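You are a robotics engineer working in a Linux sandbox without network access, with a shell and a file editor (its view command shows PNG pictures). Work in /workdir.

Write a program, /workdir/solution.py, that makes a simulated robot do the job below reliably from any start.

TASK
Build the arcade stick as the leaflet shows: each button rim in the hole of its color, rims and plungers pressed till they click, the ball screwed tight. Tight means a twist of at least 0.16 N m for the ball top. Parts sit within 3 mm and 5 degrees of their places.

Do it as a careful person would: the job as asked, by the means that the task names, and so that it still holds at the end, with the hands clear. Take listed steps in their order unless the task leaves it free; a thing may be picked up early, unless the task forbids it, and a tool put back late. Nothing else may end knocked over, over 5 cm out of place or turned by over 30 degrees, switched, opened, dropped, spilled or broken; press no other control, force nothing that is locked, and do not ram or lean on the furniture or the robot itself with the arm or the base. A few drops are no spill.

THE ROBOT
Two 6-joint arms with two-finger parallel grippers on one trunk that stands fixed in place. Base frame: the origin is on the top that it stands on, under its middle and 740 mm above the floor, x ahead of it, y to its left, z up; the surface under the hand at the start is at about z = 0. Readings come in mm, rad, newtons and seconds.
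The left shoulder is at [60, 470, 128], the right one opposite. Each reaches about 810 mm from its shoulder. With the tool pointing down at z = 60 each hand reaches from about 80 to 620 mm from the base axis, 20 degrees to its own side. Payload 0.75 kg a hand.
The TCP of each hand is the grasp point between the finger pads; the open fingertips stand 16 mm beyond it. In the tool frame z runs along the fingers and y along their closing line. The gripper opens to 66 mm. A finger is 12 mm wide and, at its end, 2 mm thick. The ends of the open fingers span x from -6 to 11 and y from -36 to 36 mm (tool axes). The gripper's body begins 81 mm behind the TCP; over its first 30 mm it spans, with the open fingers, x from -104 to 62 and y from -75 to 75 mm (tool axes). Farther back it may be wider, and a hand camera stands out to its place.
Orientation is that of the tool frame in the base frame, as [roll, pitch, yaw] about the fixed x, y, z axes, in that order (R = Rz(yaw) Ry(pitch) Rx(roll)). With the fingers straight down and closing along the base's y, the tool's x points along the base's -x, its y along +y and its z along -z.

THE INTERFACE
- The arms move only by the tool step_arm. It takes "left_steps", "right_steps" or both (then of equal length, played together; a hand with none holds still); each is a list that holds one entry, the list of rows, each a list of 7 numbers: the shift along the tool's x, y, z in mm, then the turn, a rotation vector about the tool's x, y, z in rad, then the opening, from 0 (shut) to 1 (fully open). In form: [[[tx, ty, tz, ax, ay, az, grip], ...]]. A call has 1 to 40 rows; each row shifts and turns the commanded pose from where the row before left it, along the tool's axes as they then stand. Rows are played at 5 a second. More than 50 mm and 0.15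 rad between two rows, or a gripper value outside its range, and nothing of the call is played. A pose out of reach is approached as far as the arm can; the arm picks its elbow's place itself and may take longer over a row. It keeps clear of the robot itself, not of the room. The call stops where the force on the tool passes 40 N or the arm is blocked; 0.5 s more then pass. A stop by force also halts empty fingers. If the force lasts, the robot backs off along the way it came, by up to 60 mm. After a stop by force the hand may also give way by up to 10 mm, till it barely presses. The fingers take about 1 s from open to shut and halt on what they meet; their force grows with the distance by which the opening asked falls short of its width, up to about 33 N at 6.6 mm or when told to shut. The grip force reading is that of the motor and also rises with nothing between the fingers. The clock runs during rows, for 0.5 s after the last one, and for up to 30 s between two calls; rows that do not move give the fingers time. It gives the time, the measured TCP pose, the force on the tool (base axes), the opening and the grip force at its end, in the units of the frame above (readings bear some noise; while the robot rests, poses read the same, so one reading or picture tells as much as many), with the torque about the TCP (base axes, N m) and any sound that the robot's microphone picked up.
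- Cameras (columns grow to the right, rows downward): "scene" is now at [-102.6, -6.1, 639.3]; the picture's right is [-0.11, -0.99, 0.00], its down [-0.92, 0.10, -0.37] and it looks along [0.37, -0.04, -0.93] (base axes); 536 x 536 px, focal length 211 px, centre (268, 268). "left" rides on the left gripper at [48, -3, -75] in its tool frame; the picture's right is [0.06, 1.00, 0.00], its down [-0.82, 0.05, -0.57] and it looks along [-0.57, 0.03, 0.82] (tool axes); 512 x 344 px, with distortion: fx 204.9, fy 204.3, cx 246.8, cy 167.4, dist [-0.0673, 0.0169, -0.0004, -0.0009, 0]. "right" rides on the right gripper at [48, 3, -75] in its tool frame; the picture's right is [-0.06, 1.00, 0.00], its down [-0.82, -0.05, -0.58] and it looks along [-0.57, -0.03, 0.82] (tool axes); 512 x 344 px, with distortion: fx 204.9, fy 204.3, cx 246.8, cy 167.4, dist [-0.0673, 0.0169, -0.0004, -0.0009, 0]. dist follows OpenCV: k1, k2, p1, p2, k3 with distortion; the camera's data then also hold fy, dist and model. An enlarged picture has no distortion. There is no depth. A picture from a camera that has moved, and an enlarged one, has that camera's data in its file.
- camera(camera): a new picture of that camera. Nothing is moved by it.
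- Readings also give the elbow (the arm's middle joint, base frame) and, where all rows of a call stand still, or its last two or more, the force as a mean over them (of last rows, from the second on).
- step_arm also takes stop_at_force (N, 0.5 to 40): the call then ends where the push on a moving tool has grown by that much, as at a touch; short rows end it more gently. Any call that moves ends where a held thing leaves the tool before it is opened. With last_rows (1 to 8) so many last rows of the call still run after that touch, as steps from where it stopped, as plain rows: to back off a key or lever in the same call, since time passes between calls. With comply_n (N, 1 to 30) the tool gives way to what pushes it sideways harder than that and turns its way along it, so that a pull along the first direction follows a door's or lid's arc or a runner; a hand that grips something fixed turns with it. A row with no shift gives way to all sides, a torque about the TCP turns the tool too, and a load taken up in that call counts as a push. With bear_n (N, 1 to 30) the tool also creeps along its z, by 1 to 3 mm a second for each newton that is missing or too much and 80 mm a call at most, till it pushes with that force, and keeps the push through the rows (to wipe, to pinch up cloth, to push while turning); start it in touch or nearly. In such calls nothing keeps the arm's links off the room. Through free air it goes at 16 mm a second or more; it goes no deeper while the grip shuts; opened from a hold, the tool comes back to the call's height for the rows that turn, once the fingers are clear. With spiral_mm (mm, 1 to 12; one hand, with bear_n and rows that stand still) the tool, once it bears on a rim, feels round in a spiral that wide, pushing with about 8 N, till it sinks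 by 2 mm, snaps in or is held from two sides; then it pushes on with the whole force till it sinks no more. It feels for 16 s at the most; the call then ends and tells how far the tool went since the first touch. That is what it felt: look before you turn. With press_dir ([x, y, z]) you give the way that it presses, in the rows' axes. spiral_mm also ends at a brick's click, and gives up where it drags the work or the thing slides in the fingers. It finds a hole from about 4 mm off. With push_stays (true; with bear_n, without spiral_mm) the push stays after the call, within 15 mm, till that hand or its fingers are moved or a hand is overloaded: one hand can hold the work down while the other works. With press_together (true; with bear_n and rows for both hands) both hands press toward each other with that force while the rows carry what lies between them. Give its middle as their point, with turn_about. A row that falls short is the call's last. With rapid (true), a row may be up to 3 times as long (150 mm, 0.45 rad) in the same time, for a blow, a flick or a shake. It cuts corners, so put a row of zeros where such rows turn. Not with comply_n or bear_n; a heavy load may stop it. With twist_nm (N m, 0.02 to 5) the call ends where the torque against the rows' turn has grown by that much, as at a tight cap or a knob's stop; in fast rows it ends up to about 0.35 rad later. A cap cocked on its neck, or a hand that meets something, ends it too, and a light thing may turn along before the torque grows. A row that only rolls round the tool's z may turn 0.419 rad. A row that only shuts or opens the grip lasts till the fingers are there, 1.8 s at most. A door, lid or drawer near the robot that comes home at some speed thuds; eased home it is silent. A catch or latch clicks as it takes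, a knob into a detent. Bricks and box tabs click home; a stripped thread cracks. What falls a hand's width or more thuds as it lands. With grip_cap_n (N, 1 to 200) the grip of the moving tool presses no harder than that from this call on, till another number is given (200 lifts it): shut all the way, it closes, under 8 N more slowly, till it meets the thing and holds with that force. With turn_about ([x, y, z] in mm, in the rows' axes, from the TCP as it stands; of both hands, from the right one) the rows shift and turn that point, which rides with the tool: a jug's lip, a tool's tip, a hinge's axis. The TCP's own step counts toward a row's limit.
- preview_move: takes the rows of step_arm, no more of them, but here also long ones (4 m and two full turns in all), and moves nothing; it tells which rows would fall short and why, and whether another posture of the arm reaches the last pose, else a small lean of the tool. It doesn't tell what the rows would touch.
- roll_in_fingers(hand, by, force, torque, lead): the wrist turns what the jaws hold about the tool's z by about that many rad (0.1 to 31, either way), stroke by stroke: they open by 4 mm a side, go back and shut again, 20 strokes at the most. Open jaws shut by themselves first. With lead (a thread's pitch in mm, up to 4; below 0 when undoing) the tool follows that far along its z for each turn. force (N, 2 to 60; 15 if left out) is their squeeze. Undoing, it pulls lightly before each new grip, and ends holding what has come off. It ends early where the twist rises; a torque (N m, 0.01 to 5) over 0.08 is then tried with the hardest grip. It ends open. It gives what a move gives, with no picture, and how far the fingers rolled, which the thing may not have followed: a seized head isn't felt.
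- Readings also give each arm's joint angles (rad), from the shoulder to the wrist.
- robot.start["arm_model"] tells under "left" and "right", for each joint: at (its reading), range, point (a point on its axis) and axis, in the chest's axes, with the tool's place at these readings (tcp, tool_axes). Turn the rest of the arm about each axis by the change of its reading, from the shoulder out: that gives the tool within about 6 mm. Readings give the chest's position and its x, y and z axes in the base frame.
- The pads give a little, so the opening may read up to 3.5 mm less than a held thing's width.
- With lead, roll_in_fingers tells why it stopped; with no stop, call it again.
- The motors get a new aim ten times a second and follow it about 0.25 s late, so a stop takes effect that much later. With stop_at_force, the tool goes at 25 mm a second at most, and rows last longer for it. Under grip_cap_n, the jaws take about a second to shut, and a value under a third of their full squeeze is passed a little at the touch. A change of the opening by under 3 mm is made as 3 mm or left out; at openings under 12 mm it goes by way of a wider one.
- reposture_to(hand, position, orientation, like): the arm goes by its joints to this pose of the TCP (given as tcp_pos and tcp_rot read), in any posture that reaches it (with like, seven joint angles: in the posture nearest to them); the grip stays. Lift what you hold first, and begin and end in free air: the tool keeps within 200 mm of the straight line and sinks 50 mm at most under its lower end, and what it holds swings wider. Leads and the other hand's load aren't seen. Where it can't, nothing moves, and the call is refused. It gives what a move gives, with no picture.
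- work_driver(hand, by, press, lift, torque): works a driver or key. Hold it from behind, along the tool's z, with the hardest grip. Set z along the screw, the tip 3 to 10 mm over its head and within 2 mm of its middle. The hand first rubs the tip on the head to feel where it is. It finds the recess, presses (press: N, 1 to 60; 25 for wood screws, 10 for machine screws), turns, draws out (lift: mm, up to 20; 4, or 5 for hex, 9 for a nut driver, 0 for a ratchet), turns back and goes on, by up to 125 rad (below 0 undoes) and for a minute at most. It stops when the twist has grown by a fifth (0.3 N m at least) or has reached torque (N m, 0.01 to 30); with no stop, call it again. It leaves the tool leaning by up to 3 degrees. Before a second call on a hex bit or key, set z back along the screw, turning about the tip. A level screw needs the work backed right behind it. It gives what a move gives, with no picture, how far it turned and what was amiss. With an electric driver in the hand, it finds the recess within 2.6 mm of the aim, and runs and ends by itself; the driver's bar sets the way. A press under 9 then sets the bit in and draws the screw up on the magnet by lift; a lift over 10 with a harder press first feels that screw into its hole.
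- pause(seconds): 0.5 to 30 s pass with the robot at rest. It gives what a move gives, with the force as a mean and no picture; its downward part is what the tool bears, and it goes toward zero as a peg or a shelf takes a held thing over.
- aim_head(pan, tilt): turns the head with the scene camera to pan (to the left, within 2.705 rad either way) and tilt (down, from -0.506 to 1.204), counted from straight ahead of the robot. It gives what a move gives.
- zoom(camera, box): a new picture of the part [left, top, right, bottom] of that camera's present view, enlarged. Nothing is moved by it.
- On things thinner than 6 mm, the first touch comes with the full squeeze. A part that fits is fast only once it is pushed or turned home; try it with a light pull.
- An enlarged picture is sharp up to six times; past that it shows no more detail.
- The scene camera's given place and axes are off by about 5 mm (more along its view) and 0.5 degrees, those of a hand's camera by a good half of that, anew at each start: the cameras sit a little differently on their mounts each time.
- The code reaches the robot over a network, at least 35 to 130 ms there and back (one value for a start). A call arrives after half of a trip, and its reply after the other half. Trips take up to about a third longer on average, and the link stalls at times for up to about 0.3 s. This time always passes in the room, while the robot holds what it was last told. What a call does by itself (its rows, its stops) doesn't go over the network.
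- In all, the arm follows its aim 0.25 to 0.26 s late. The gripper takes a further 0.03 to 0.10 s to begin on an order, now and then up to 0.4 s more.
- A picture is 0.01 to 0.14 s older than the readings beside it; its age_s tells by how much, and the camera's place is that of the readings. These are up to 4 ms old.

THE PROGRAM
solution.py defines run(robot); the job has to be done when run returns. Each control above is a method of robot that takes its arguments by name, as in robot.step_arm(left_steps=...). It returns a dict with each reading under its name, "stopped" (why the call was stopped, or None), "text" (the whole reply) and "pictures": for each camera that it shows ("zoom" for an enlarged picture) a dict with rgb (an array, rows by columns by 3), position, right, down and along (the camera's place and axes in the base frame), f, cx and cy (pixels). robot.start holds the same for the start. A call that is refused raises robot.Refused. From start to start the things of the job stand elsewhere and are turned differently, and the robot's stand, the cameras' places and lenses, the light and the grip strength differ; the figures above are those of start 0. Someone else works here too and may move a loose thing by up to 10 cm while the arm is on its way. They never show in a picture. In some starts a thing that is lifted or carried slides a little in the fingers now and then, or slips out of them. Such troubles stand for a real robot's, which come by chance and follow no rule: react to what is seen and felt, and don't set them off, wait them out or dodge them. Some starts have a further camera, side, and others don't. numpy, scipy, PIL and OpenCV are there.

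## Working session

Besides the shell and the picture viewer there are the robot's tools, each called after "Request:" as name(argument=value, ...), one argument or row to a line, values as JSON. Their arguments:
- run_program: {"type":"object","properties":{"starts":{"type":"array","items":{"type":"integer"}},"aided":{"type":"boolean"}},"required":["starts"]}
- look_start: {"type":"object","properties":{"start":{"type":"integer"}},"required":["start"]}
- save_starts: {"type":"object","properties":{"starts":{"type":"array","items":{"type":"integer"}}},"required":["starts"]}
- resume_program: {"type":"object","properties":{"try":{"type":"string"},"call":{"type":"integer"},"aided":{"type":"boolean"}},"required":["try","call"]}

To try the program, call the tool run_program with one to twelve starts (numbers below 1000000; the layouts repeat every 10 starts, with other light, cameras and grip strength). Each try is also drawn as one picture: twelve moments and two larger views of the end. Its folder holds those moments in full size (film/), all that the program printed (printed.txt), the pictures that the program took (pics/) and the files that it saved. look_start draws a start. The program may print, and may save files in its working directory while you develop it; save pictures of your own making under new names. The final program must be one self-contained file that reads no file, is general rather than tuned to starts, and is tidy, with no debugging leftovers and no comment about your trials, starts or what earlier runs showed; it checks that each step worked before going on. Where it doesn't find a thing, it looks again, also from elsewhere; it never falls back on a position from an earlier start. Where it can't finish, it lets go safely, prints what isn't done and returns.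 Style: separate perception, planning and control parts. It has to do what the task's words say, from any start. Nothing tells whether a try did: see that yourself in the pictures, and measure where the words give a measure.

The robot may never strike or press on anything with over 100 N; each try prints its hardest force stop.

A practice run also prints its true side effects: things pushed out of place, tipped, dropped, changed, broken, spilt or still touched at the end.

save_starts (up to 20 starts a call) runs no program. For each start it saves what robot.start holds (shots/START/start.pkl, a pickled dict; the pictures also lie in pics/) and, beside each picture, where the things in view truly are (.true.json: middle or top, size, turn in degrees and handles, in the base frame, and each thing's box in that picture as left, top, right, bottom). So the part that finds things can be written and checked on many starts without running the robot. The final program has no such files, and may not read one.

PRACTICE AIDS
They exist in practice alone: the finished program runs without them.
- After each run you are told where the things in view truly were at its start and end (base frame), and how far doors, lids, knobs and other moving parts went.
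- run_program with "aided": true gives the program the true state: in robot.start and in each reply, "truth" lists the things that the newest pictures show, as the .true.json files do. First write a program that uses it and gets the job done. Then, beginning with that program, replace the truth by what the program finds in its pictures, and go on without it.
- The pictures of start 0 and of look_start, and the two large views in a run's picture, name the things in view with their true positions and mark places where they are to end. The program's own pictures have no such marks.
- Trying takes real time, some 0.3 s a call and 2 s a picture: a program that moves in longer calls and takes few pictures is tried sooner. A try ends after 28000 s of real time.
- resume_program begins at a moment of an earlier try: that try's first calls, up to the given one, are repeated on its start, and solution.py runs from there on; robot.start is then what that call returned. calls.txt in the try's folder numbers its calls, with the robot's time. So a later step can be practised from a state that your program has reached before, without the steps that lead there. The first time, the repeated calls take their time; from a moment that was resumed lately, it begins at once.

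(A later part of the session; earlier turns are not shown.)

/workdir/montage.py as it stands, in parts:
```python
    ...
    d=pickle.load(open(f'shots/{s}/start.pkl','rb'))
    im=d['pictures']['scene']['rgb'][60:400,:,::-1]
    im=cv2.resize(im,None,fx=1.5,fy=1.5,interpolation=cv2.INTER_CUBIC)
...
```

View /workdir/m0.png

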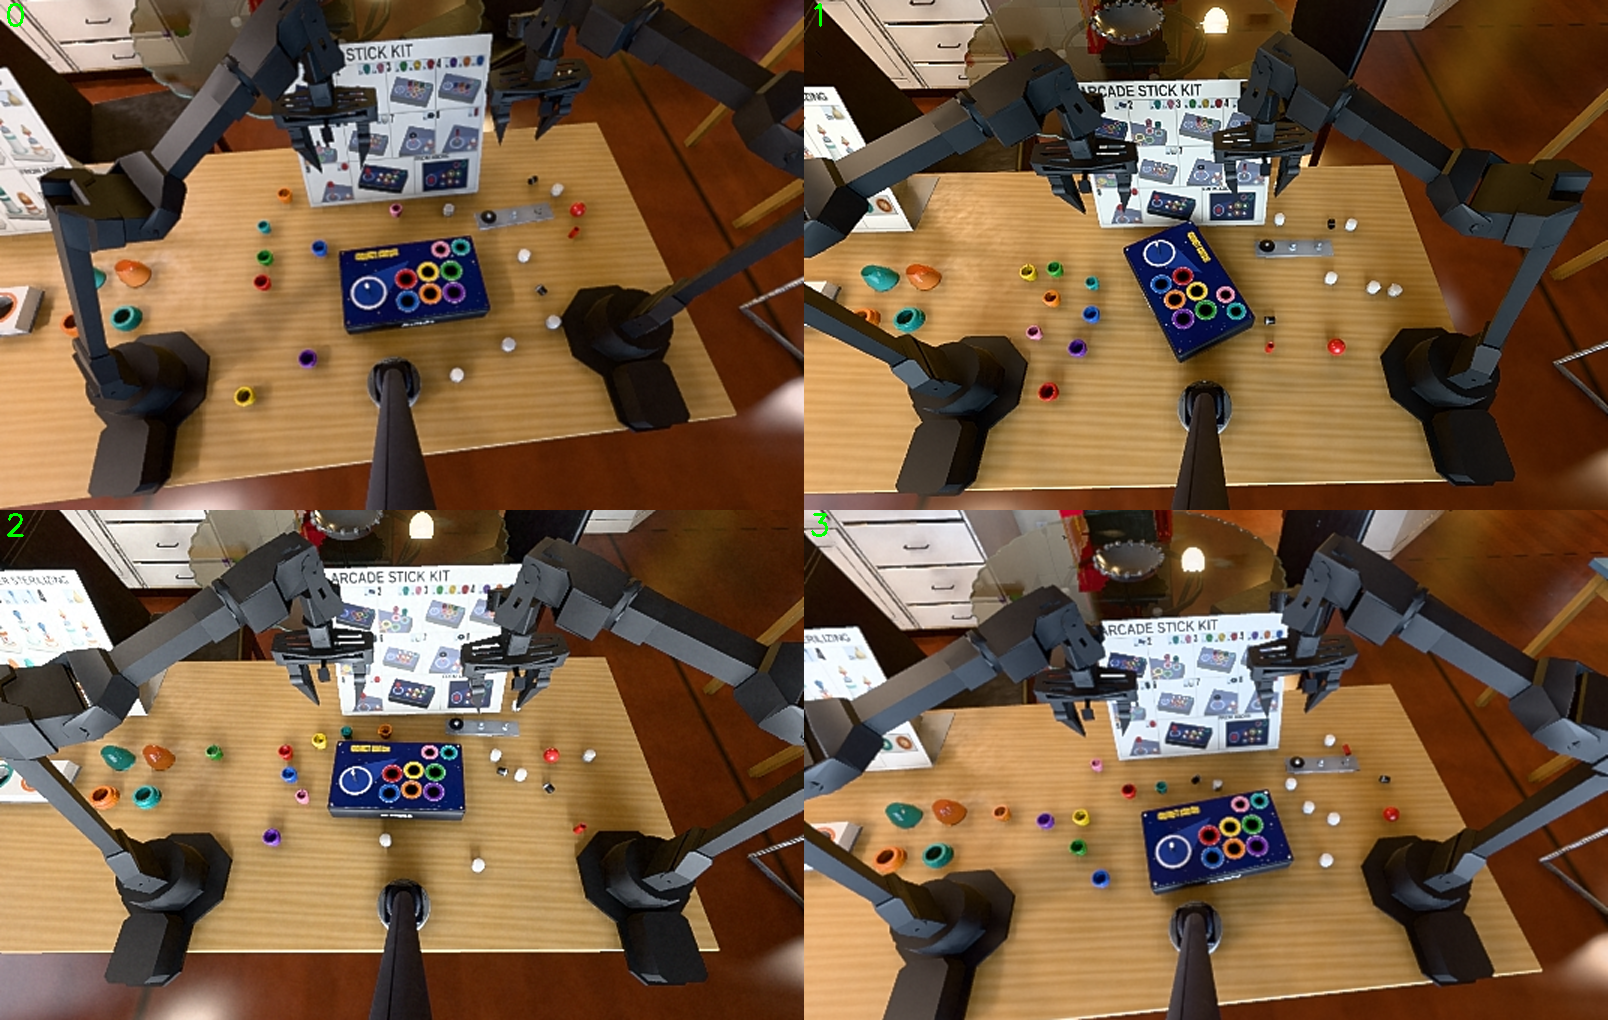

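View /workdir/m1.png

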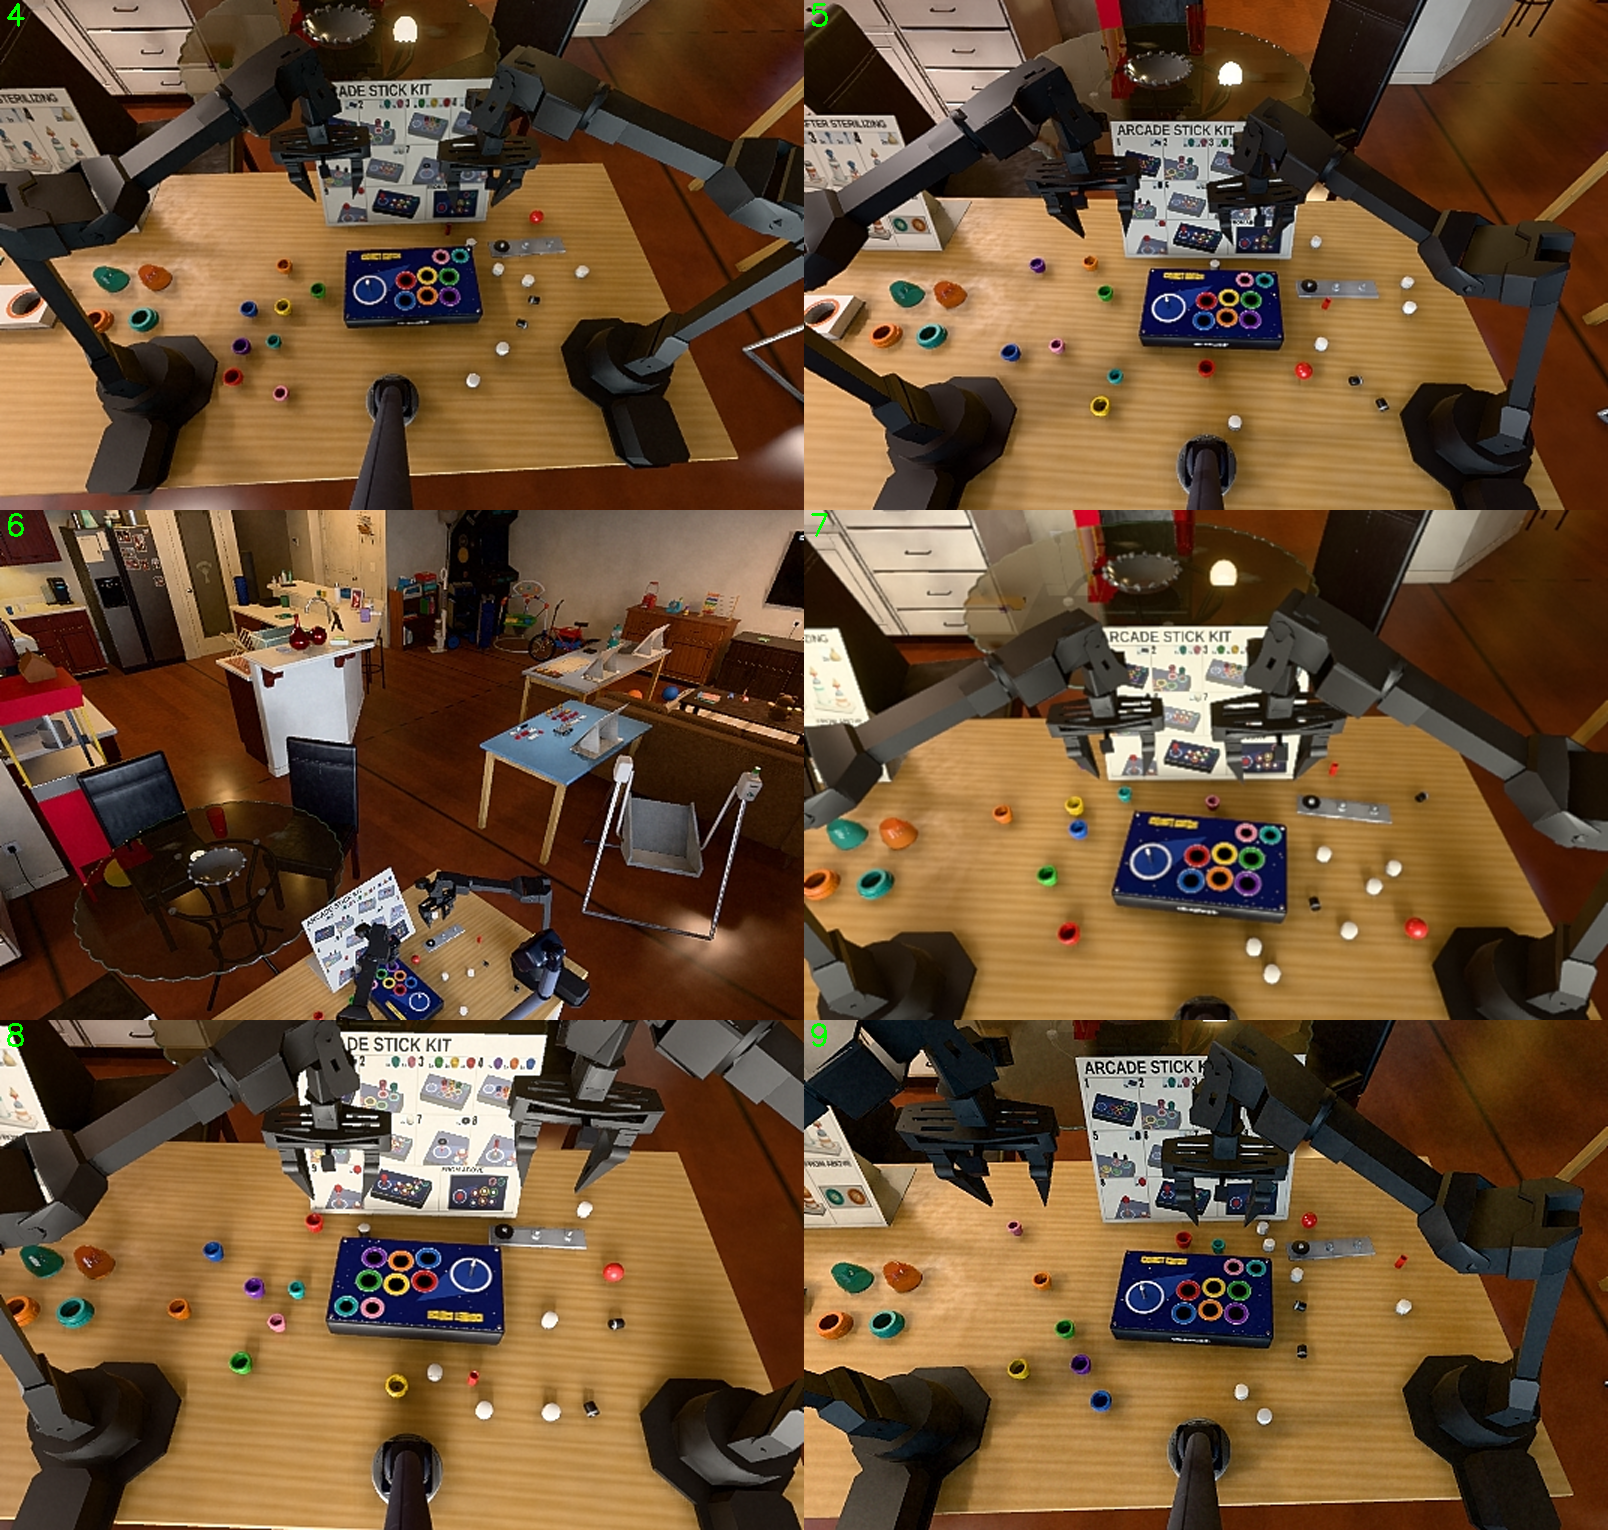

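```bash
cd /workdir; python3 - <<'E'
import json,pickle,numpy as np
np.set_printoptions(suppress=True,precision=2)
for s in range(20):
    d=pickle.load(open(f'/workdir/shots/{s}/start.pkl','rb'))
    t=json.load(open(f'/workdir/shots/{s}/pics/000_scene.true.json'))
    p=d['pictures']['scene']
    print(s, d.get('head pan, tilt'), p['position'],p['along'], p['f'],p['rgb'].shape, d['pictures']['left']['f'], d['arm_model']['left']['point'][1],d['arm_model']['right']['point'][1], d['left_tcp_pos'],d['right_tcp_pos'])
    if 5<s<11 or s in(16,):
      print('   ','; '.join(f"{x['name'].replace(' button rim','')} {[int(v) for v in x['centre']]} {int(x['yaw'])} {x.get('tilt')}" for x in t['things']))
    if 'side' in d['pictures']: 
        p=d['pictures']['side'];print('   side',p['position'],p['along'],p['f'],p['rgb'].shape)
E
cat > solution.py <<'E'
import numpy as np, cv2
def run(robot):
    # arms outward
    L=[[[0,35,-5,0,0,0,1]]*8]
    R=[[[0,-20,-5,0,0,0,1]]*8]
    r=robot.step_arm(left_steps=L,right_steps=R)
    print(r['text']); print(r['pictures'].keys())
    r=robot.aim_head(pan=-0.1,tilt=0.75)
    print(r['text']); print(r['pictures'].keys())
    r=robot.camera(camera='scene')
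    print(r['text'])
    for box in ([198,170,338,310],[205,185,275,255],[265,185,335,255],[205,235,275,305],[265,235,335,305]):
        r=robot.zoom(camera='scene',box=box)
        print(r['text'],{k:(v.shape if k=='rgb' else v) for k,v in r['pictures']['zoom'].items()})
E
```

```text
0 [-0.106, 1.192] [-102.6   -6.1  639.3] [ 0.37 -0.04 -0.93] 211.3 (536, 536, 3) 204.9 [60.0, 470.0, 0.0] [60.0, -470.0, 0.0] [351.7, 47.7, 229.3] [382.2, -271.9, 231.2]
1 [-0.012, 1.133] [-97.6  -0.7 643. ] [ 0.42 -0.01 -0.91] 213.0 (536, 536, 3) 204.9 [60.0, 470.0, 0.0] [60.0, -470.0, 0.0] [312.6, 167.5, 232.2] [340.9, -95.2, 230.6]
2 [-0.002, 1.15] [-98.9  -0.1 641.9] [ 0.41 -0.   -0.91] 203.5 (536, 536, 3) 204.9 [60.0, 470.0, 0.0] [60.0, -470.0, 0.0] [334.9, 116.3, 229.2] [313.3, -165.3, 230.7]
   side [1074.4 1601.4 1425.8] [-0.11 -0.87 -0.47] 305.8 (456, 608, 3)
3 [-0.093, 1.091] [-94.9  -6.  645.6] [ 0.46 -0.04 -0.89] 207.1 (536, 536, 3) 204.9 [60.0, 470.0, 0.0] [60.0, -470.0, 0.0] [325.0, 141.3, 231.1] [302.6, -184.2, 277.8]
4 [-0.058, 1.134] [-97.9  -3.5 642.8] [ 0.42 -0.02 -0.91] 204.2 (536, 536, 3) 204.9 [60.0, 470.0, 0.0] [60.0, -470.0, 0.0] [342.0, 93.7, 229.4] [312.4, -166.2, 231.2]
   side [-859.2  245.7 1351.9] [ 0.75 -0.37 -0.55] 289.8 (456, 608, 3)
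5 [0.014, 0.993] [-88.    1.  652.3] [ 0.55  0.01 -0.84] 226.6 (536, 536, 3) 204.9 [60.0, 470.0, 0.0] [60.0, -470.0, 0.0] [312.6, 167.8, 277.1] [345.1, -79.2, 228.7]
6 None [-400.2  673.2 1541.9] [ 0.59 -0.54 -0.6 ] 311.5 (536, 536, 3) 204.9 [60.0, 470.0, 0.0] [60.0, -470.0, 0.0] [343.0, 89.0, 230.4] [364.9, -205.1, 232.3]
    arcade stick case [341, 9, 47] -1 0; dust cover [420, -244, 15] -98 0; shaft sleeve [299, -402, 14] -11 0; red [461, 273, 12] -141 0; yellow [251, 161, 12] 136 0; green [427, 146, 12] 74 0; blue [238, 299, 12] 63 0; orange [477, 390, 12] -19 0; purple [154, 237, 12] 87 0; pink [302, 275, 12] -131 0; teal [174, 326, 12] 125 0; white plunger [277, -172, 11] -54 0; white plunger [589, -363, 11] -162 0; white plunger [515, -366, 11] -126 0; ball top [405, -142, 16] -112 0; peg block [411, -311, 11] -98 0
   side [1256.2 1562.9 1542.3] [-0.16 -0.86 -0.49] 283.7 (456, 608, 3)
7 [-0.012, 0.948] [-85.1  -0.9 655.7] [ 0.58 -0.01 -0.81] 267.6 (536, 536, 3) 204.9 [60.0, 470.0, 0.0] [60.0, -470.0, 0.0] [332.0, 124.0, 229.7] [276.3, -89.5, 280.2]
    arcade stick case [280, 0, 47] -97 0; dust cover [432, -224, 15] -99 0; shaft sleeve [525, -288, 14] 21 0; red [154, 226, 12] -145 0; yellow [426, 266, 12] 106 0; green [264, 286, 12] 37 0; blue [366, 247, 12] -67 0; orange [406, 408, 12] 101 0; purple [554, 268, 12] 74 0; pink [429, -18, 12] -63 0; teal [456, 166, 12] -89 0; white plunger [87, -105, 11] 1 0; white plunger [157, -242, 11] -80 0; white plunger [130, -80, 11] 168 0; white plunger [307, -227, 11] -131 0; white plunger [275, -351, 11] -81 0
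8 [0.04, 1.098] [-95.2   2.6 645.1] [ 0.45  0.02 -0.89] 272.1 (536, 536, 3) 204.9 [60.0, 470.0, 0.0] [60.0, -470.0, 0.0] [338.5, 104.9, 230.7] [314.5, -165.0, 283.0]
    arcade stick case [312, -10, 47] 87 0; dust cover [459, -180, 15] -92 0; shaft sleeve [150, -104, 14] -169 0; red [470, 196, 12] -3 0; yellow [132, 20, 12] -59 0; green [164, 278, 12] -8 0; blue [392, 380, 12] 130 0; orange [263, 410, 12] 166 0; purple [312, 285, 12] 113 0; pink [241, 232, 12] -158 0; teal [311, 208, 12] 16 0; white plunger [264, -244, 11] -18 0; white plunger [525, -349, 11] 126 0; white plunger [98, -224, 11] 62 0; white plunger [159, -42, 11] -178 0; white plunger [454, 96, 11] -8 0
9 [-0.021, 1.112] [-96.1  -1.4 644.2] [ 0.44 -0.01 -0.9 ] 246.2 (536, 536, 3) 204.9 [60.0, 470.0, 0.0] [60.0, -470.0, 0.0] [274.9, 224.5, 302.8] [287.2, -40.3, 250.0]
    arcade stick case [289, 3, 47] -95 0; dust cover [418, -226, 15] -86 0; shaft sleeve [375, -432, 14] -16 0; red [443, 26, 12] 119 0; yellow [152, 322, 12] -125 0; green [231, 250, 12] 89 0; blue [89, 168, 12] 101 0; orange [343, 313, 12] 6 0; purple [157, 211, 12] -79 0; pink [485, 398, 12] 4 0; teal [424, -48, 12] 0 0; white plunger [266, -409, 11] 142 0; white plunger [101, -76, 11] 98 0; white plunger [475, -150, 11] 28 0; white plunger [57, -112, 11] -78 0; white plunger [427, -158, 11] 149 0
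   side [1684.2 2485.9 1452.7] [-0.09 -0.95 -0.31] 439.6 (456, 608, 3)
10 [-0.047, 1.03] [-90.5  -3.3 649.7] [ 0.51 -0.02 -0.86] 227.2 (536, 536, 3) 204.9 [60.0, 470.0, 0.0] [60.0, -470.0, 0.0] [350.4, 52.2, 229.3] [294.2, -196.9, 264.9]
    arcade stick case [208, -60, 47] -89 0; dust cover [370, -267, 15] -86 0; shaft sleeve [303, -456, 14] -64 0; red [253, 263, 12] -81 0; yellow [11, 285, 12] 122 0; green [316, 261, 12] -148 0; blue [327, 137, 12] -165 0; orange [491, 220, 12] 63 0; purple [71, 165, 12] -130 0; pink [414, -49, 12] 152 0; teal [401, 266, 12] 40 0; white plunger [55, -240, 11] -169 0; white plunger [402, -175, 11] -86 0; white plunger [6, -124, 11] -115 0; white plunger [257, -325, 11] 109 0; white plunger [433, -456, 11] 101 0
11 [-0.026, 1.011] [-89.2  -1.8 651. ] [ 0.53 -0.01 -0.85] 229.9 (536, 536, 3) 204.9 [60.0, 470.0, 0.0] [60.0, -470.0, 0.0] [360.7, 212.3, 232.0] [329.2, -129.9, 231.6]
12 [-0.009, 0.937] [-84.5  -0.7 656.4] [ 0.59 -0.01 -0.81] 200.8 (536, 536, 3) 204.9 [60.0, 470.0, 0.0] [60.0, -470.0, 0.0] [312.4, 167.4, 230.1] [329.6, -130.6, 230.2]
13 [-0.105, 1.201] [-103.1   -6.   638.9] [ 0.36 -0.04 -0.93] 201.7 (536, 536, 3) 204.9 [60.0, 470.0, 0.0] [60.0, -470.0, 0.0] [327.9, 133.9, 231.0] [318.8, -154.8, 286.8]
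14 [-0.066, 1.117] [-96.6  -4.1 643.9] [ 0.44 -0.03 -0.9 ] 245.2 (536, 536, 3) 204.9 [60.0, 470.0, 0.0] [60.0, -470.0, 0.0] [348.1, 66.2, 229.0] [296.1, -194.6, 302.1]
15 None [-557.9 1093.8 1465.5] [ 0.57 -0.67 -0.48] 425.3 (536, 536, 3) 204.9 [60.0, 470.0, 0.0] [60.0, -470.0, 0.0] [350.2, 229.2, 251.4] [342.4, -89.4, 229.0]
   side [1354.5 1670.7 1408.5] [-0.12 -0.89 -0.44] 323.5 (456, 608, 3)
16 [-0.033, 0.887] [-81.5  -2.6 660.3] [ 0.63 -0.02 -0.78] 213.8 (536, 536, 3) 204.9 [60.0, 470.0, 0.0] [60.0, -470.0, 0.0] [334.5, 117.5, 231.1] [353.7, -223.5, 232.4]
    arcade stick case [341, 9, 47] -1 0; dust cover [420, -244, 15] -98 0; shaft sleeve [299, -402, 14] -11 0; red [461, 273, 12] -141 0; yellow [251, 161, 12] 136 0; green [427, 146, 12] 74 0; blue [238, 299, 12] 63 0; orange [477, 390, 12] -19 0; purple [154, 237, 12] 87 0; pink [302, 275, 12] -131 0; teal [174, 326, 12] 125 0; white plunger [277, -172, 11] -54 0; white plunger [589, -363, 11] -162 0; white plunger [134, -117, 11] 176 0; white plunger [220, -256, 11] -161 0; white plunger [143, 56, 11] -179 0
   side [2255.5 2138.3 1392. ] [-0.25 -0.92 -0.31] 328.9 (456, 608, 3)
17 [-0.035, 1.012] [-89.3  -2.4 650.9] [ 0.53 -0.02 -0.85] 226.4 (536, 536, 3) 204.9 [60.0, 470.0, 0.0] [60.0, -470.0, 0.0] [326.6, 138.4, 230.0] [318.2, -155.5, 230.7]
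   side [2111.8 2128.4 1459.9] [-0.21 -0.92 -0.34] 348.1 (456, 608, 3)
18 [0.019, 1.03] [-90.4   1.4 649.7] [ 0.52  0.01 -0.86] 253.9 (536, 536, 3) 204.9 [60.0, 470.0, 0.0] [60.0, -470.0, 0.0] [280.9, 75.2, 272.0] [357.1, -218.3, 232.0]
   side [2373.2 1814.1 1405.8] [-0.36 -0.86 -0.36] 251.0 (456, 608, 3)
19 [-0.052, 1.086] [-94.4  -3.4 645.9] [ 0.47 -0.02 -0.88] 245.6 (536, 536, 3) 204.9 [60.0, 470.0, 0.0] [60.0, -470.0, 0.0] [311.9, 168.9, 230.5] [348.9, -61.1, 228.2]
```

Request:
run_program(
  starts=[0],
  aided=true,
)

```text
start 0: the program ran to its end; ended at 4 s after 8 calls; force stops 0; side effects: none; picture: runs/003_start0/film.png
truly, at the start (base frame, mm): arcade stick case middle [208.0, -60.0, 47.0], turned -89.0 degrees; dust cover middle [370.0, -267.0, 15.0], turned -86.0 degrees; shaft sleeve middle [303.0, -456.0, 14.0], turned -64.0 degrees; red button rim middle [253.0, 264.0, 12.0], turned -81.0 degrees; yellow button rim middle [11.0, 285.0, 12.0], turned 122.0 degrees; green button rim middle [316.0, 261.0, 12.0], turned -148.0 degrees; blue button rim middle [327.0, 137.0, 12.0], turned -165.0 degrees; orange button rim middle [491.0, 220.0, 12.0], turned 63.0 degrees; purple button rim middle [70.0, 165.0, 12.0], turned -130.0 degrees; pink button rim middle [414.0, -49.0, 12.0], turned 152.0 degrees; teal button rim middle [401.0, 266.0, 12.0], turned 40.0 degrees; white plunger middle [55.0, -240.0, 11.0], turned -169.0 degrees; white plunger middle [402.0, -175.0, 11.0], turned -86.0 degrees; white plunger middle [6.0, -124.0, 11.0], turned -115.0 degrees; white plunger middle [257.0, -325.0, 11.0], turned 109.0 degrees; white plunger middle [433.0, -456.0, 11.0], turned 101.0 degrees
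truly, at the end (base frame, mm): arcade stick case middle [208.0, -60.0, 47.0], turned -89.0 degrees; dust cover middle [370.0, -267.0, 15.0], turned -86.0 degrees; shaft sleeve middle [303.0, -456.0, 14.0], turned -64.0 degrees; red button rim middle [253.0, 264.0, 12.0], turned -81.0 degrees; yellow button rim middle [11.0, 285.0, 12.0], turned 122.0 degrees; green button rim middle [316.0, 261.0, 12.0], turned -148.0 degrees; blue button rim middle [327.0, 137.0, 12.0], turned -165.0 degrees; orange button rim middle [491.0, 220.0, 12.0], turned 63.0 degrees; purple button rim middle [70.0, 165.0, 12.0], turned -130.0 degrees; pink button rim middle [414.0, -49.0, 12.0], turned 152.0 degrees; teal button rim middle [401.0, 266.0, 12.0], turned 40.0 degrees; white plunger middle [55.0, -240.0, 11.0], turned -169.0 degrees; white plunger middle [402.0, -175.0, 11.0], turned -86.0 degrees; white plunger middle [6.0, -124.0, 11.0], turned -115.0 degrees; white plunger middle [257.0, -325.0, 11.0], turned 109.0 degrees; white plunger middle [433.0, -456.0, 11.0], turned 101.0 degrees
urn about the tool's z of: [3.491, -2.618]
right joints allow a turn about the tool's z of: [2.793, -3.142]
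chest position: [-0.1, -0.0, 127.9]
chest axes: [[1.0, 0.0, 0.0], [0.0, 1.0, 0.0], [0.0, 0.0, 1.0]]
head pan, tilt: [-0.106, 1.192]
dict_keys([])
time: 3.5
left_tcp_pos: [353.9, 326.6, 267.3]
left_tcp_rot: [3.135, -0.014, 3.141]
left_ft_force: [11.7, -6.0, 3.9]
left_ft_torque: [-0.06, -0.31, 0.08]
left_gripper_width: 66.0
left_grip_force: 0.1
left_joint angles: [0.454, -0.091, 0.0, 1.545, 0.002, 1.703, 0.452]
left_elbow: [89.0, 456.2, 432.0]
right_tcp_pos: [385.4, -430.0, 264.2]
right_tcp_rot: [-3.138, -0.022, -3.138]
right_ft_force: [5.3, 1.5, -2.6]
right_ft_torque: [-0.09, -0.37, 0.0]
right_gripper_width: 66.0
right_grip_force: 0.1
right_joint angles: [0.122, -0.084, 0.0, 1.546, 0.0, 1.702, 0.119]
right_elbow: [93.9, -466.0, 431.8]
chest position: [-0.1, -0.0, 127.9]
chest axes: [[1.0, 0.0, 0.0], [0.0, 1.0, 0.0], [0.0, 0.0, 1.0]]
head pan, tilt: [-0.099, 0.752]
dict_keys([])
taken
3.83 times; it has an f, cx and cy of its own {'position': array([-75. ,  -8.5, 671.4]), 'right': array([-0.0994, -0.9951,  0.    ]), 'down': array([-0.6793,  0.0678, -0.7307]), 'along': array([ 0.7271, -0.0726, -0.6827]), 'f': 809.1, 'cx': 268.0, 'cy': 375.2, 'age_s': 0.024, 'rgb': (536, 536, 3)}
7.66 times; it has an f, cx and cy of its own {'position': array([-75. ,  -8.5, 671.4]), 'right': array([-0.0994, -0.9951,  0.    ]), 'down': array([-0.6793,  0.0678, -0.7307]), 'along': array([ 0.7271, -0.0726, -0.6827]), 'f': 1618.2, 'cx': 482.4, 'cy': 635.5, 'age_s': 0.04, 'rgb': (536, 536, 3)}
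7.66 times; it has an f, cx and cy of its own {'position': array([-75. ,  -8.5, 671.4]), 'right': array([-0.0994, -0.9951,  0.    ]), 'down': array([-0.6793,  0.0678, -0.7307]), 'along': array([ 0.7271, -0.0726, -0.6827]), 'f': 1618.2, 'cx': 23.0, 'cy': 635.5, 'age_s': 0.034, 'rgb': (536, 536, 3)}
7.66 times; it has an f, cx and cy of its own {'position': array([-75. ,  -8.5, 671.4]), 'right': array([-0.0994, -0.9951,  0.    ]), 'down': array([-0.6793,  0.0678, -0.7307]), 'along': array([ 0.7271, -0.0726, -0.6827]), 'f': 1618.2, 'cx': 482.4, 'cy': 252.7, 'age_s': 0.051, 'rgb': (536, 536, 3)}
7.66 times; it has an f, cx and cy of its own {'position': array([-75. ,  -8.5, 671.4]), 'right': array([-0.0994, -0.9951,  0.    ]), 'down': array([-0.6793,  0.0678, -0.7307]), 'along': array([ 0.7271, -0.0726, -0.6827]), 'f': 1618.2, 'cx': 23.0, 'cy': 252.7, 'age_s': 0.054, 'rgb': (536, 536, 3)}
```

```bash
cd /workdir; ls runs/003_start0 runs/003_start0/pics; head -c 1500 runs/003_start0/printed.txt; cat runs/003_start0/calls.txt; python3 -c "
import cv2,numpy as np,glob
f=sorted(glob.glob('runs/003_start0/pics/*zoom*.png'))
i=[cv2.imread(x) for x in f]
cv2.imwrite('a.png',np.vstack([np.hstack(i[1:3]),np.hstack(i[3:5])]))
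cv2.imwrite('b.png',cv2.resize(i[0],None,fx=2,fy=2,interpolation=cv2.INTER_CUBIC))
"
```

```text
runs/003_start0:
calls.txt
film
film.png
pics
printed.txt
solution.py

runs/003_start0/pics:
000_left.json
000_left.png
000_right.json
000_right.png
000_scene.json
000_scene.png
003_scene.json
003_scene.png
004_zoom.json
004_zoom.png
005_zoom.json
005_zoom.png
006_zoom.json
006_zoom.png
007_zoom.json
007_zoom.png
008_zoom.json
008_zoom.png
time: 2.2
left_tcp_pos: [354.4, 324.9, 267.2]
left_tcp_rot: [3.136, -0.014, 3.14]
left_ft_force: [11.7, -5.6, 5.6]
left_ft_torque: [-0.07, -0.35, 0.04]
left_gripper_width: 66.0
left_grip_force: 0.1
left_joint angles: [0.457, -0.087, 0.0, 1.541, 0.002, 1.702, 0.456]
left_elbow: [90.1, 454.9, 432.2]
right_tcp_pos: [385.8, -428.9, 263.8]
right_tcp_rot: [-3.138, -0.022, -3.138]
right_ft_force: [5.8, 1.4, -1.9]
right_ft_torque: [-0.06, -0.38, -0.06]
right_gripper_width: 66.0
right_grip_force: 0.0
right_joint angles: [0.126, -0.082, 0.0, 1.548, -0.002, 1.702, 0.12]
right_elbow: [93.9, -466.0, 431.8]
left joints allow a turn about the tool's z of: [3.491, -2.618]
right joints allow a turn about the tool's z of: [2.793, -3.142]
chest position: [-0.1, -0.0, 127.9]
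chest axes: [[1.0, 0.0, 0.0], [0.0, 1.0, 0.0], [0.0, 0.0, 1.0]]
head pan, tilt: [-0.106, 1.192]
dict_keys([])
time: 3.5
left_tcp_pos: [353.9, 326.6, 267.3]
left_tcp_rot: [3.135, -0.014, 3.141]
left_ft_force: [11.7, -6.0, 3.9]
left_ft_torque: [-0.06, -0.31, 0.08]
left_gripper_width: 66.0
left_grip_force: 0.1
left_joint angles: [0.454, -0.091, 0.0, 1.545, 0.002, 1.703, 0.452]
left_elbow: [89.0, 456.2, 432.0]
right_tcp_pos: [385.4, -430.0, 264.2]
right_tcp_rot: [-3.138, -0.022, -3.138]
right_ft_force: [5.3, 1.5, -2.6]
right_ft_torque: [-0.09, -0.37, 0.0]
right_gripper_width: 66.0
right_grip_force: 0.1
right_joint angles: [0.122, -0.084, 0.0, 1.546, 0.0, 1.702, 0.119]
right_elbow: [93.9, -466.0, 431.8]
chest position: [-0.1, -0.1 2.2 s step_arm
2 3.5 s aim_head
3 3.5 s camera
4 3.6 s zoom
5 3.6 s zoom
6 3.7 s zoom
7 3.8 s zoom
8 3.8 s zoom
```

View /workdir/a.png

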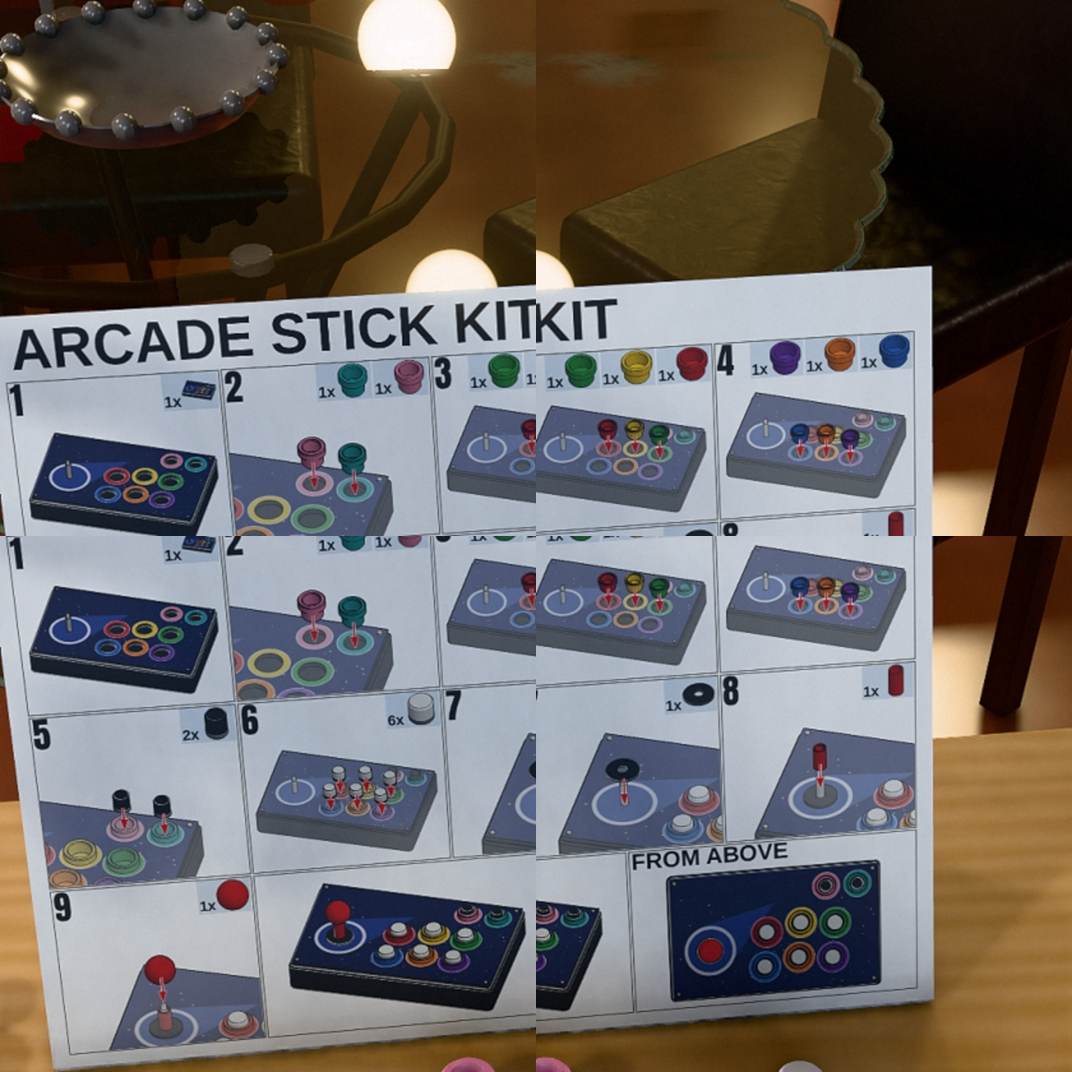

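```bash
cd /workdir; cat > solution.py <<'E'
import numpy as np, cv2, os, sys, time
def proj(p,P):
    d=np.array(P,float)-p['position']
    return np.array([p['cx']+p['f']*d@p['right']/(d@p['along']),p['cy']+p['f']*d@p['down']/(d@p['along'])])
def run(robot):
    print(os.getcwd(), os.listdir('.'), sys.version)
    s=robot.start
    n=8
    dl=(400-s['left_tcp_pos'][1])/n; dr=(-400-s['right_tcp_pos'][1])/n
    L=[[[0,dl,-10,0,0,0,1]]*8]
    R=[[[0,dr,-10,0,0,0,1]]*8]
    r=robot.step_arm(left_steps=L,right_steps=R)
    r=robot.aim_head(pan=-0.5,tilt=1.0)
    r=robot.camera(camera='scene')
    p=r['pictures']['scene']
    for X in (100,270,440):
        for Y in (-120,-350):
            c=proj(p,[X,Y,10]); h=50*p['f']/211
            box=[int(c[0]-h),int(c[1]-h),int(c[0]+h),int(c[1]+h)]
            r=robot.zoom(camera='scene',box=box)
E
```

```text
(no output)
```

Request:
run_program(
  starts=[3,5],
)

```text
start 3: the program ran to its end; ended at 4 s after 9 calls; force stops 0; side effects: none; picture: runs/004_start3/film.png
truly, at the start (base frame, mm): arcade stick case middle [183.0, -55.0, 47.0], turned -83.0 degrees; dust cover middle [385.0, -288.0, 15.0], turned -93.0 degrees; shaft sleeve middle [419.0, -432.0, 7.0], turned 91.0 degrees; red button rim middle [332.0, 137.0, 12.0], turned 157.0 degrees; yellow button rim middle [269.0, 244.0, 12.0], turned -54.0 degrees; green button rim middle [194.0, 243.0, 12.0], turned 173.0 degrees; blue button rim middle [119.0, 190.0, 12.0], turned -152.0 degrees; orange button rim middle [296.0, 428.0, 12.0], turned 82.0 degrees; purple button rim middle [267.0, 325.0, 12.0], turned -32.0 degrees; pink button rim middle [419.0, 220.0, 12.0], turned 168.0 degrees; teal button rim middle [336.0,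 59.0, 12.0], turned -83.0 degrees; white plunger middle [218.0, -336.0, 11.0], turned 119.0 degrees; white plunger middle [253.0, -285.0, 11.0], turned 75.0 degrees; white plunger middle [322.0, -258.0, 11.0], turned 79.0 degrees; white plunger middle [452.0, -392.0, 11.0], turned 30.0 degrees; white plunger middle [333.0, -78.0, 11.0], turned -93.0 degrees
truly, at the end (base frame, mm): arcade stick case middle [183.0, -55.0, 47.0], turned -83.0 degrees; dust cover middle [385.0, -288.0, 15.0], turned -93.0 degrees; shaft sleeve middle [419.0, -432.0, 7.0], turned 91.0 degrees; red button rim middle [332.0, 137.0, 12.0], turned 157.0 degrees; yellow button rim middle [269.0, 244.0, 12.0], turned -54.0 degrees; green button rim middle [194.0, 243.0, 12.0], turned 173.0 degrees; blue button rim middle [119.0, 190.0, 12.0], turned -152.0 degrees; orange button rim middle [296.0, 428.0, 12.0], turned 82.0 degrees; purple button rim middle [267.0, 325.0, 12.0], turned -32.0 degrees; pink button rim middle [419.0, 220.0, 12.0], turned 168.0 degrees; teal button rim middle [336.0, 59.0, 12.0], turned -83.0 degrees; white plunger middle [218.0, -336.0, 11.0], turned 119.0 degrees; white plunger middle [253.0, -285.0, 11.0], turned 75.0 degrees; white plunger middle [322.0, -258.0, 11.0], turned 79.0 degrees; white plunger middle [452.0, -392.0, 11.0], turned 30.0 degrees; white plunger middle [333.0, -78.0, 11.0], turned -93.0 degrees
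/workdir/runs/004_start3 ['.link', 'solution.py', 'printed.txt', 'pics'] 3.13.15 (main, Aug  5 2026, 12:25:43) [GCC 15.3.0]

start 5: the program ran to its end; ended at 4 s after 9 calls; force stops 0; side effects: none; picture: runs/004_start5/film.png
truly, at the start (base frame, mm): arcade stick case middle [325.0, -8.0, 47.0], turned -91.0 degrees; dust cover middle [398.0, -237.0, 15.0], turned -90.0 degrees; shaft sleeve middle [347.0, -268.0, 14.0], turned 177.0 degrees; red button rim middle [184.0, 3.0, 12.0], turned -44.0 degrees; yellow button rim middle [104.0, 202.0, 12.0], turned -166.0 degrees; green button rim middle [369.0, 240.0, 12.0], turned 55.0 degrees; blue button rim middle [214.0, 410.0, 12.0], turned 84.0 degrees; orange button rim middle [459.0, 293.0, 12.0], turned -37.0 degrees; purple button rim middle [451.0, 421.0, 12.0], turned -123.0 degrees; pink button rim middle [231.0, 317.0, 12.0], turned 85.0 degrees; teal button rim middle [164.0, 184.0, 12.0], turned 156.0 degrees; white plunger middle [340.0, -455.0, 11.0], turned 5.0 degrees; white plunger middle [542.0, -276.0, 11.0], turned 47.0 degrees; white plunger middle [78.0, -51.0, 11.0], turned -15.0 degrees; white plunger middle [245.0, -240.0, 11.0], turned 35.0 degrees; white plunger middle [411.0, -471.0, 11.0], turned -126.0 degrees
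truly, at the end (base frame, mm): arcade stick case middle [325.0, -8.0, 47.0], turned -91.0 degrees; dust cover middle [398.0, -237.0, 15.0], turned -90.0 degrees; shaft sleeve middle [347.0, -268.0, 14.0], turned 177.0 degrees; red button rim middle [184.0, 3.0, 12.0], turned -44.0 degrees; yellow button rim middle [104.0, 202.0, 12.0], turned -166.0 degrees; green button rim middle [369.0, 240.0, 12.0], turned 55.0 degrees; blue button rim middle [214.0, 410.0, 12.0], turned 84.0 degrees; orange button rim middle [459.0, 293.0, 12.0], turned -37.0 degrees; purple button rim middle [451.0, 421.0, 12.0], turned -123.0 degrees; pink button rim middle [231.0, 317.0, 12.0], turned 85.0 degrees; teal button rim middle [164.0, 184.0, 12.0], turned 156.0 degrees; white plunger middle [340.0, -455.0, 11.0], turned 5.0 degrees; white plunger middle [542.0, -276.0, 11.0], turned 47.0 degrees; white plunger middle [78.0, -51.0, 11.0], turned -15.0 degrees; white plunger middle [245.0, -240.0, 11.0], turned 35.0 degrees; white plunger middle [411.0, -471.0, 11.0], turned -126.0 degrees
/workdir/runs/004_start5 ['.link', 'solution.py', 'printed.txt', 'pics'] 3.13.15 (main, Aug  5 2026, 12:25:43) [GCC 15.3.0]
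```

```bash
cd /workdir; cat > tile.py <<'E'
import sys,cv2,numpy as np,glob
# usage: tile.py out cols scale files...
out=sys.argv[1]; cols=int(sys.argv[2]); sc=float(sys.argv[3]); fs=sys.argv[4:]
ims=[]
for f in fs:
    im=cv2.imread(f); im=cv2.resize(im,None,fx=sc,fy=sc,interpolation=cv2.INTER_AREA if sc<1 else cv2.INTER_CUBIC)
    cv2.putText(im,f.split('/')[-1][:-4],(3,14),0,0.45,(0,255,0),1); ims.append(im)
h=max(i.shape[0] for i in ims); w=max(i.shape[1] for i in ims)
rows=(len(ims)+cols-1)//cols
M=np.zeros((rows*h,cols*w,3),np.uint8)
for k,i in enumerate(ims): M[k//cols*h:k//cols*h+i.shape[0],k%cols*w:k%cols*w+i.shape[1]]=i
cv2.imwrite(out,M)
E
python3 tile.py a.png 3 1 runs/004_start3/pics/*zoom.png;python3 tile.py b.png 3 1 runs/004_start5/pics/*zoom.png
```

```text
(no output)
```

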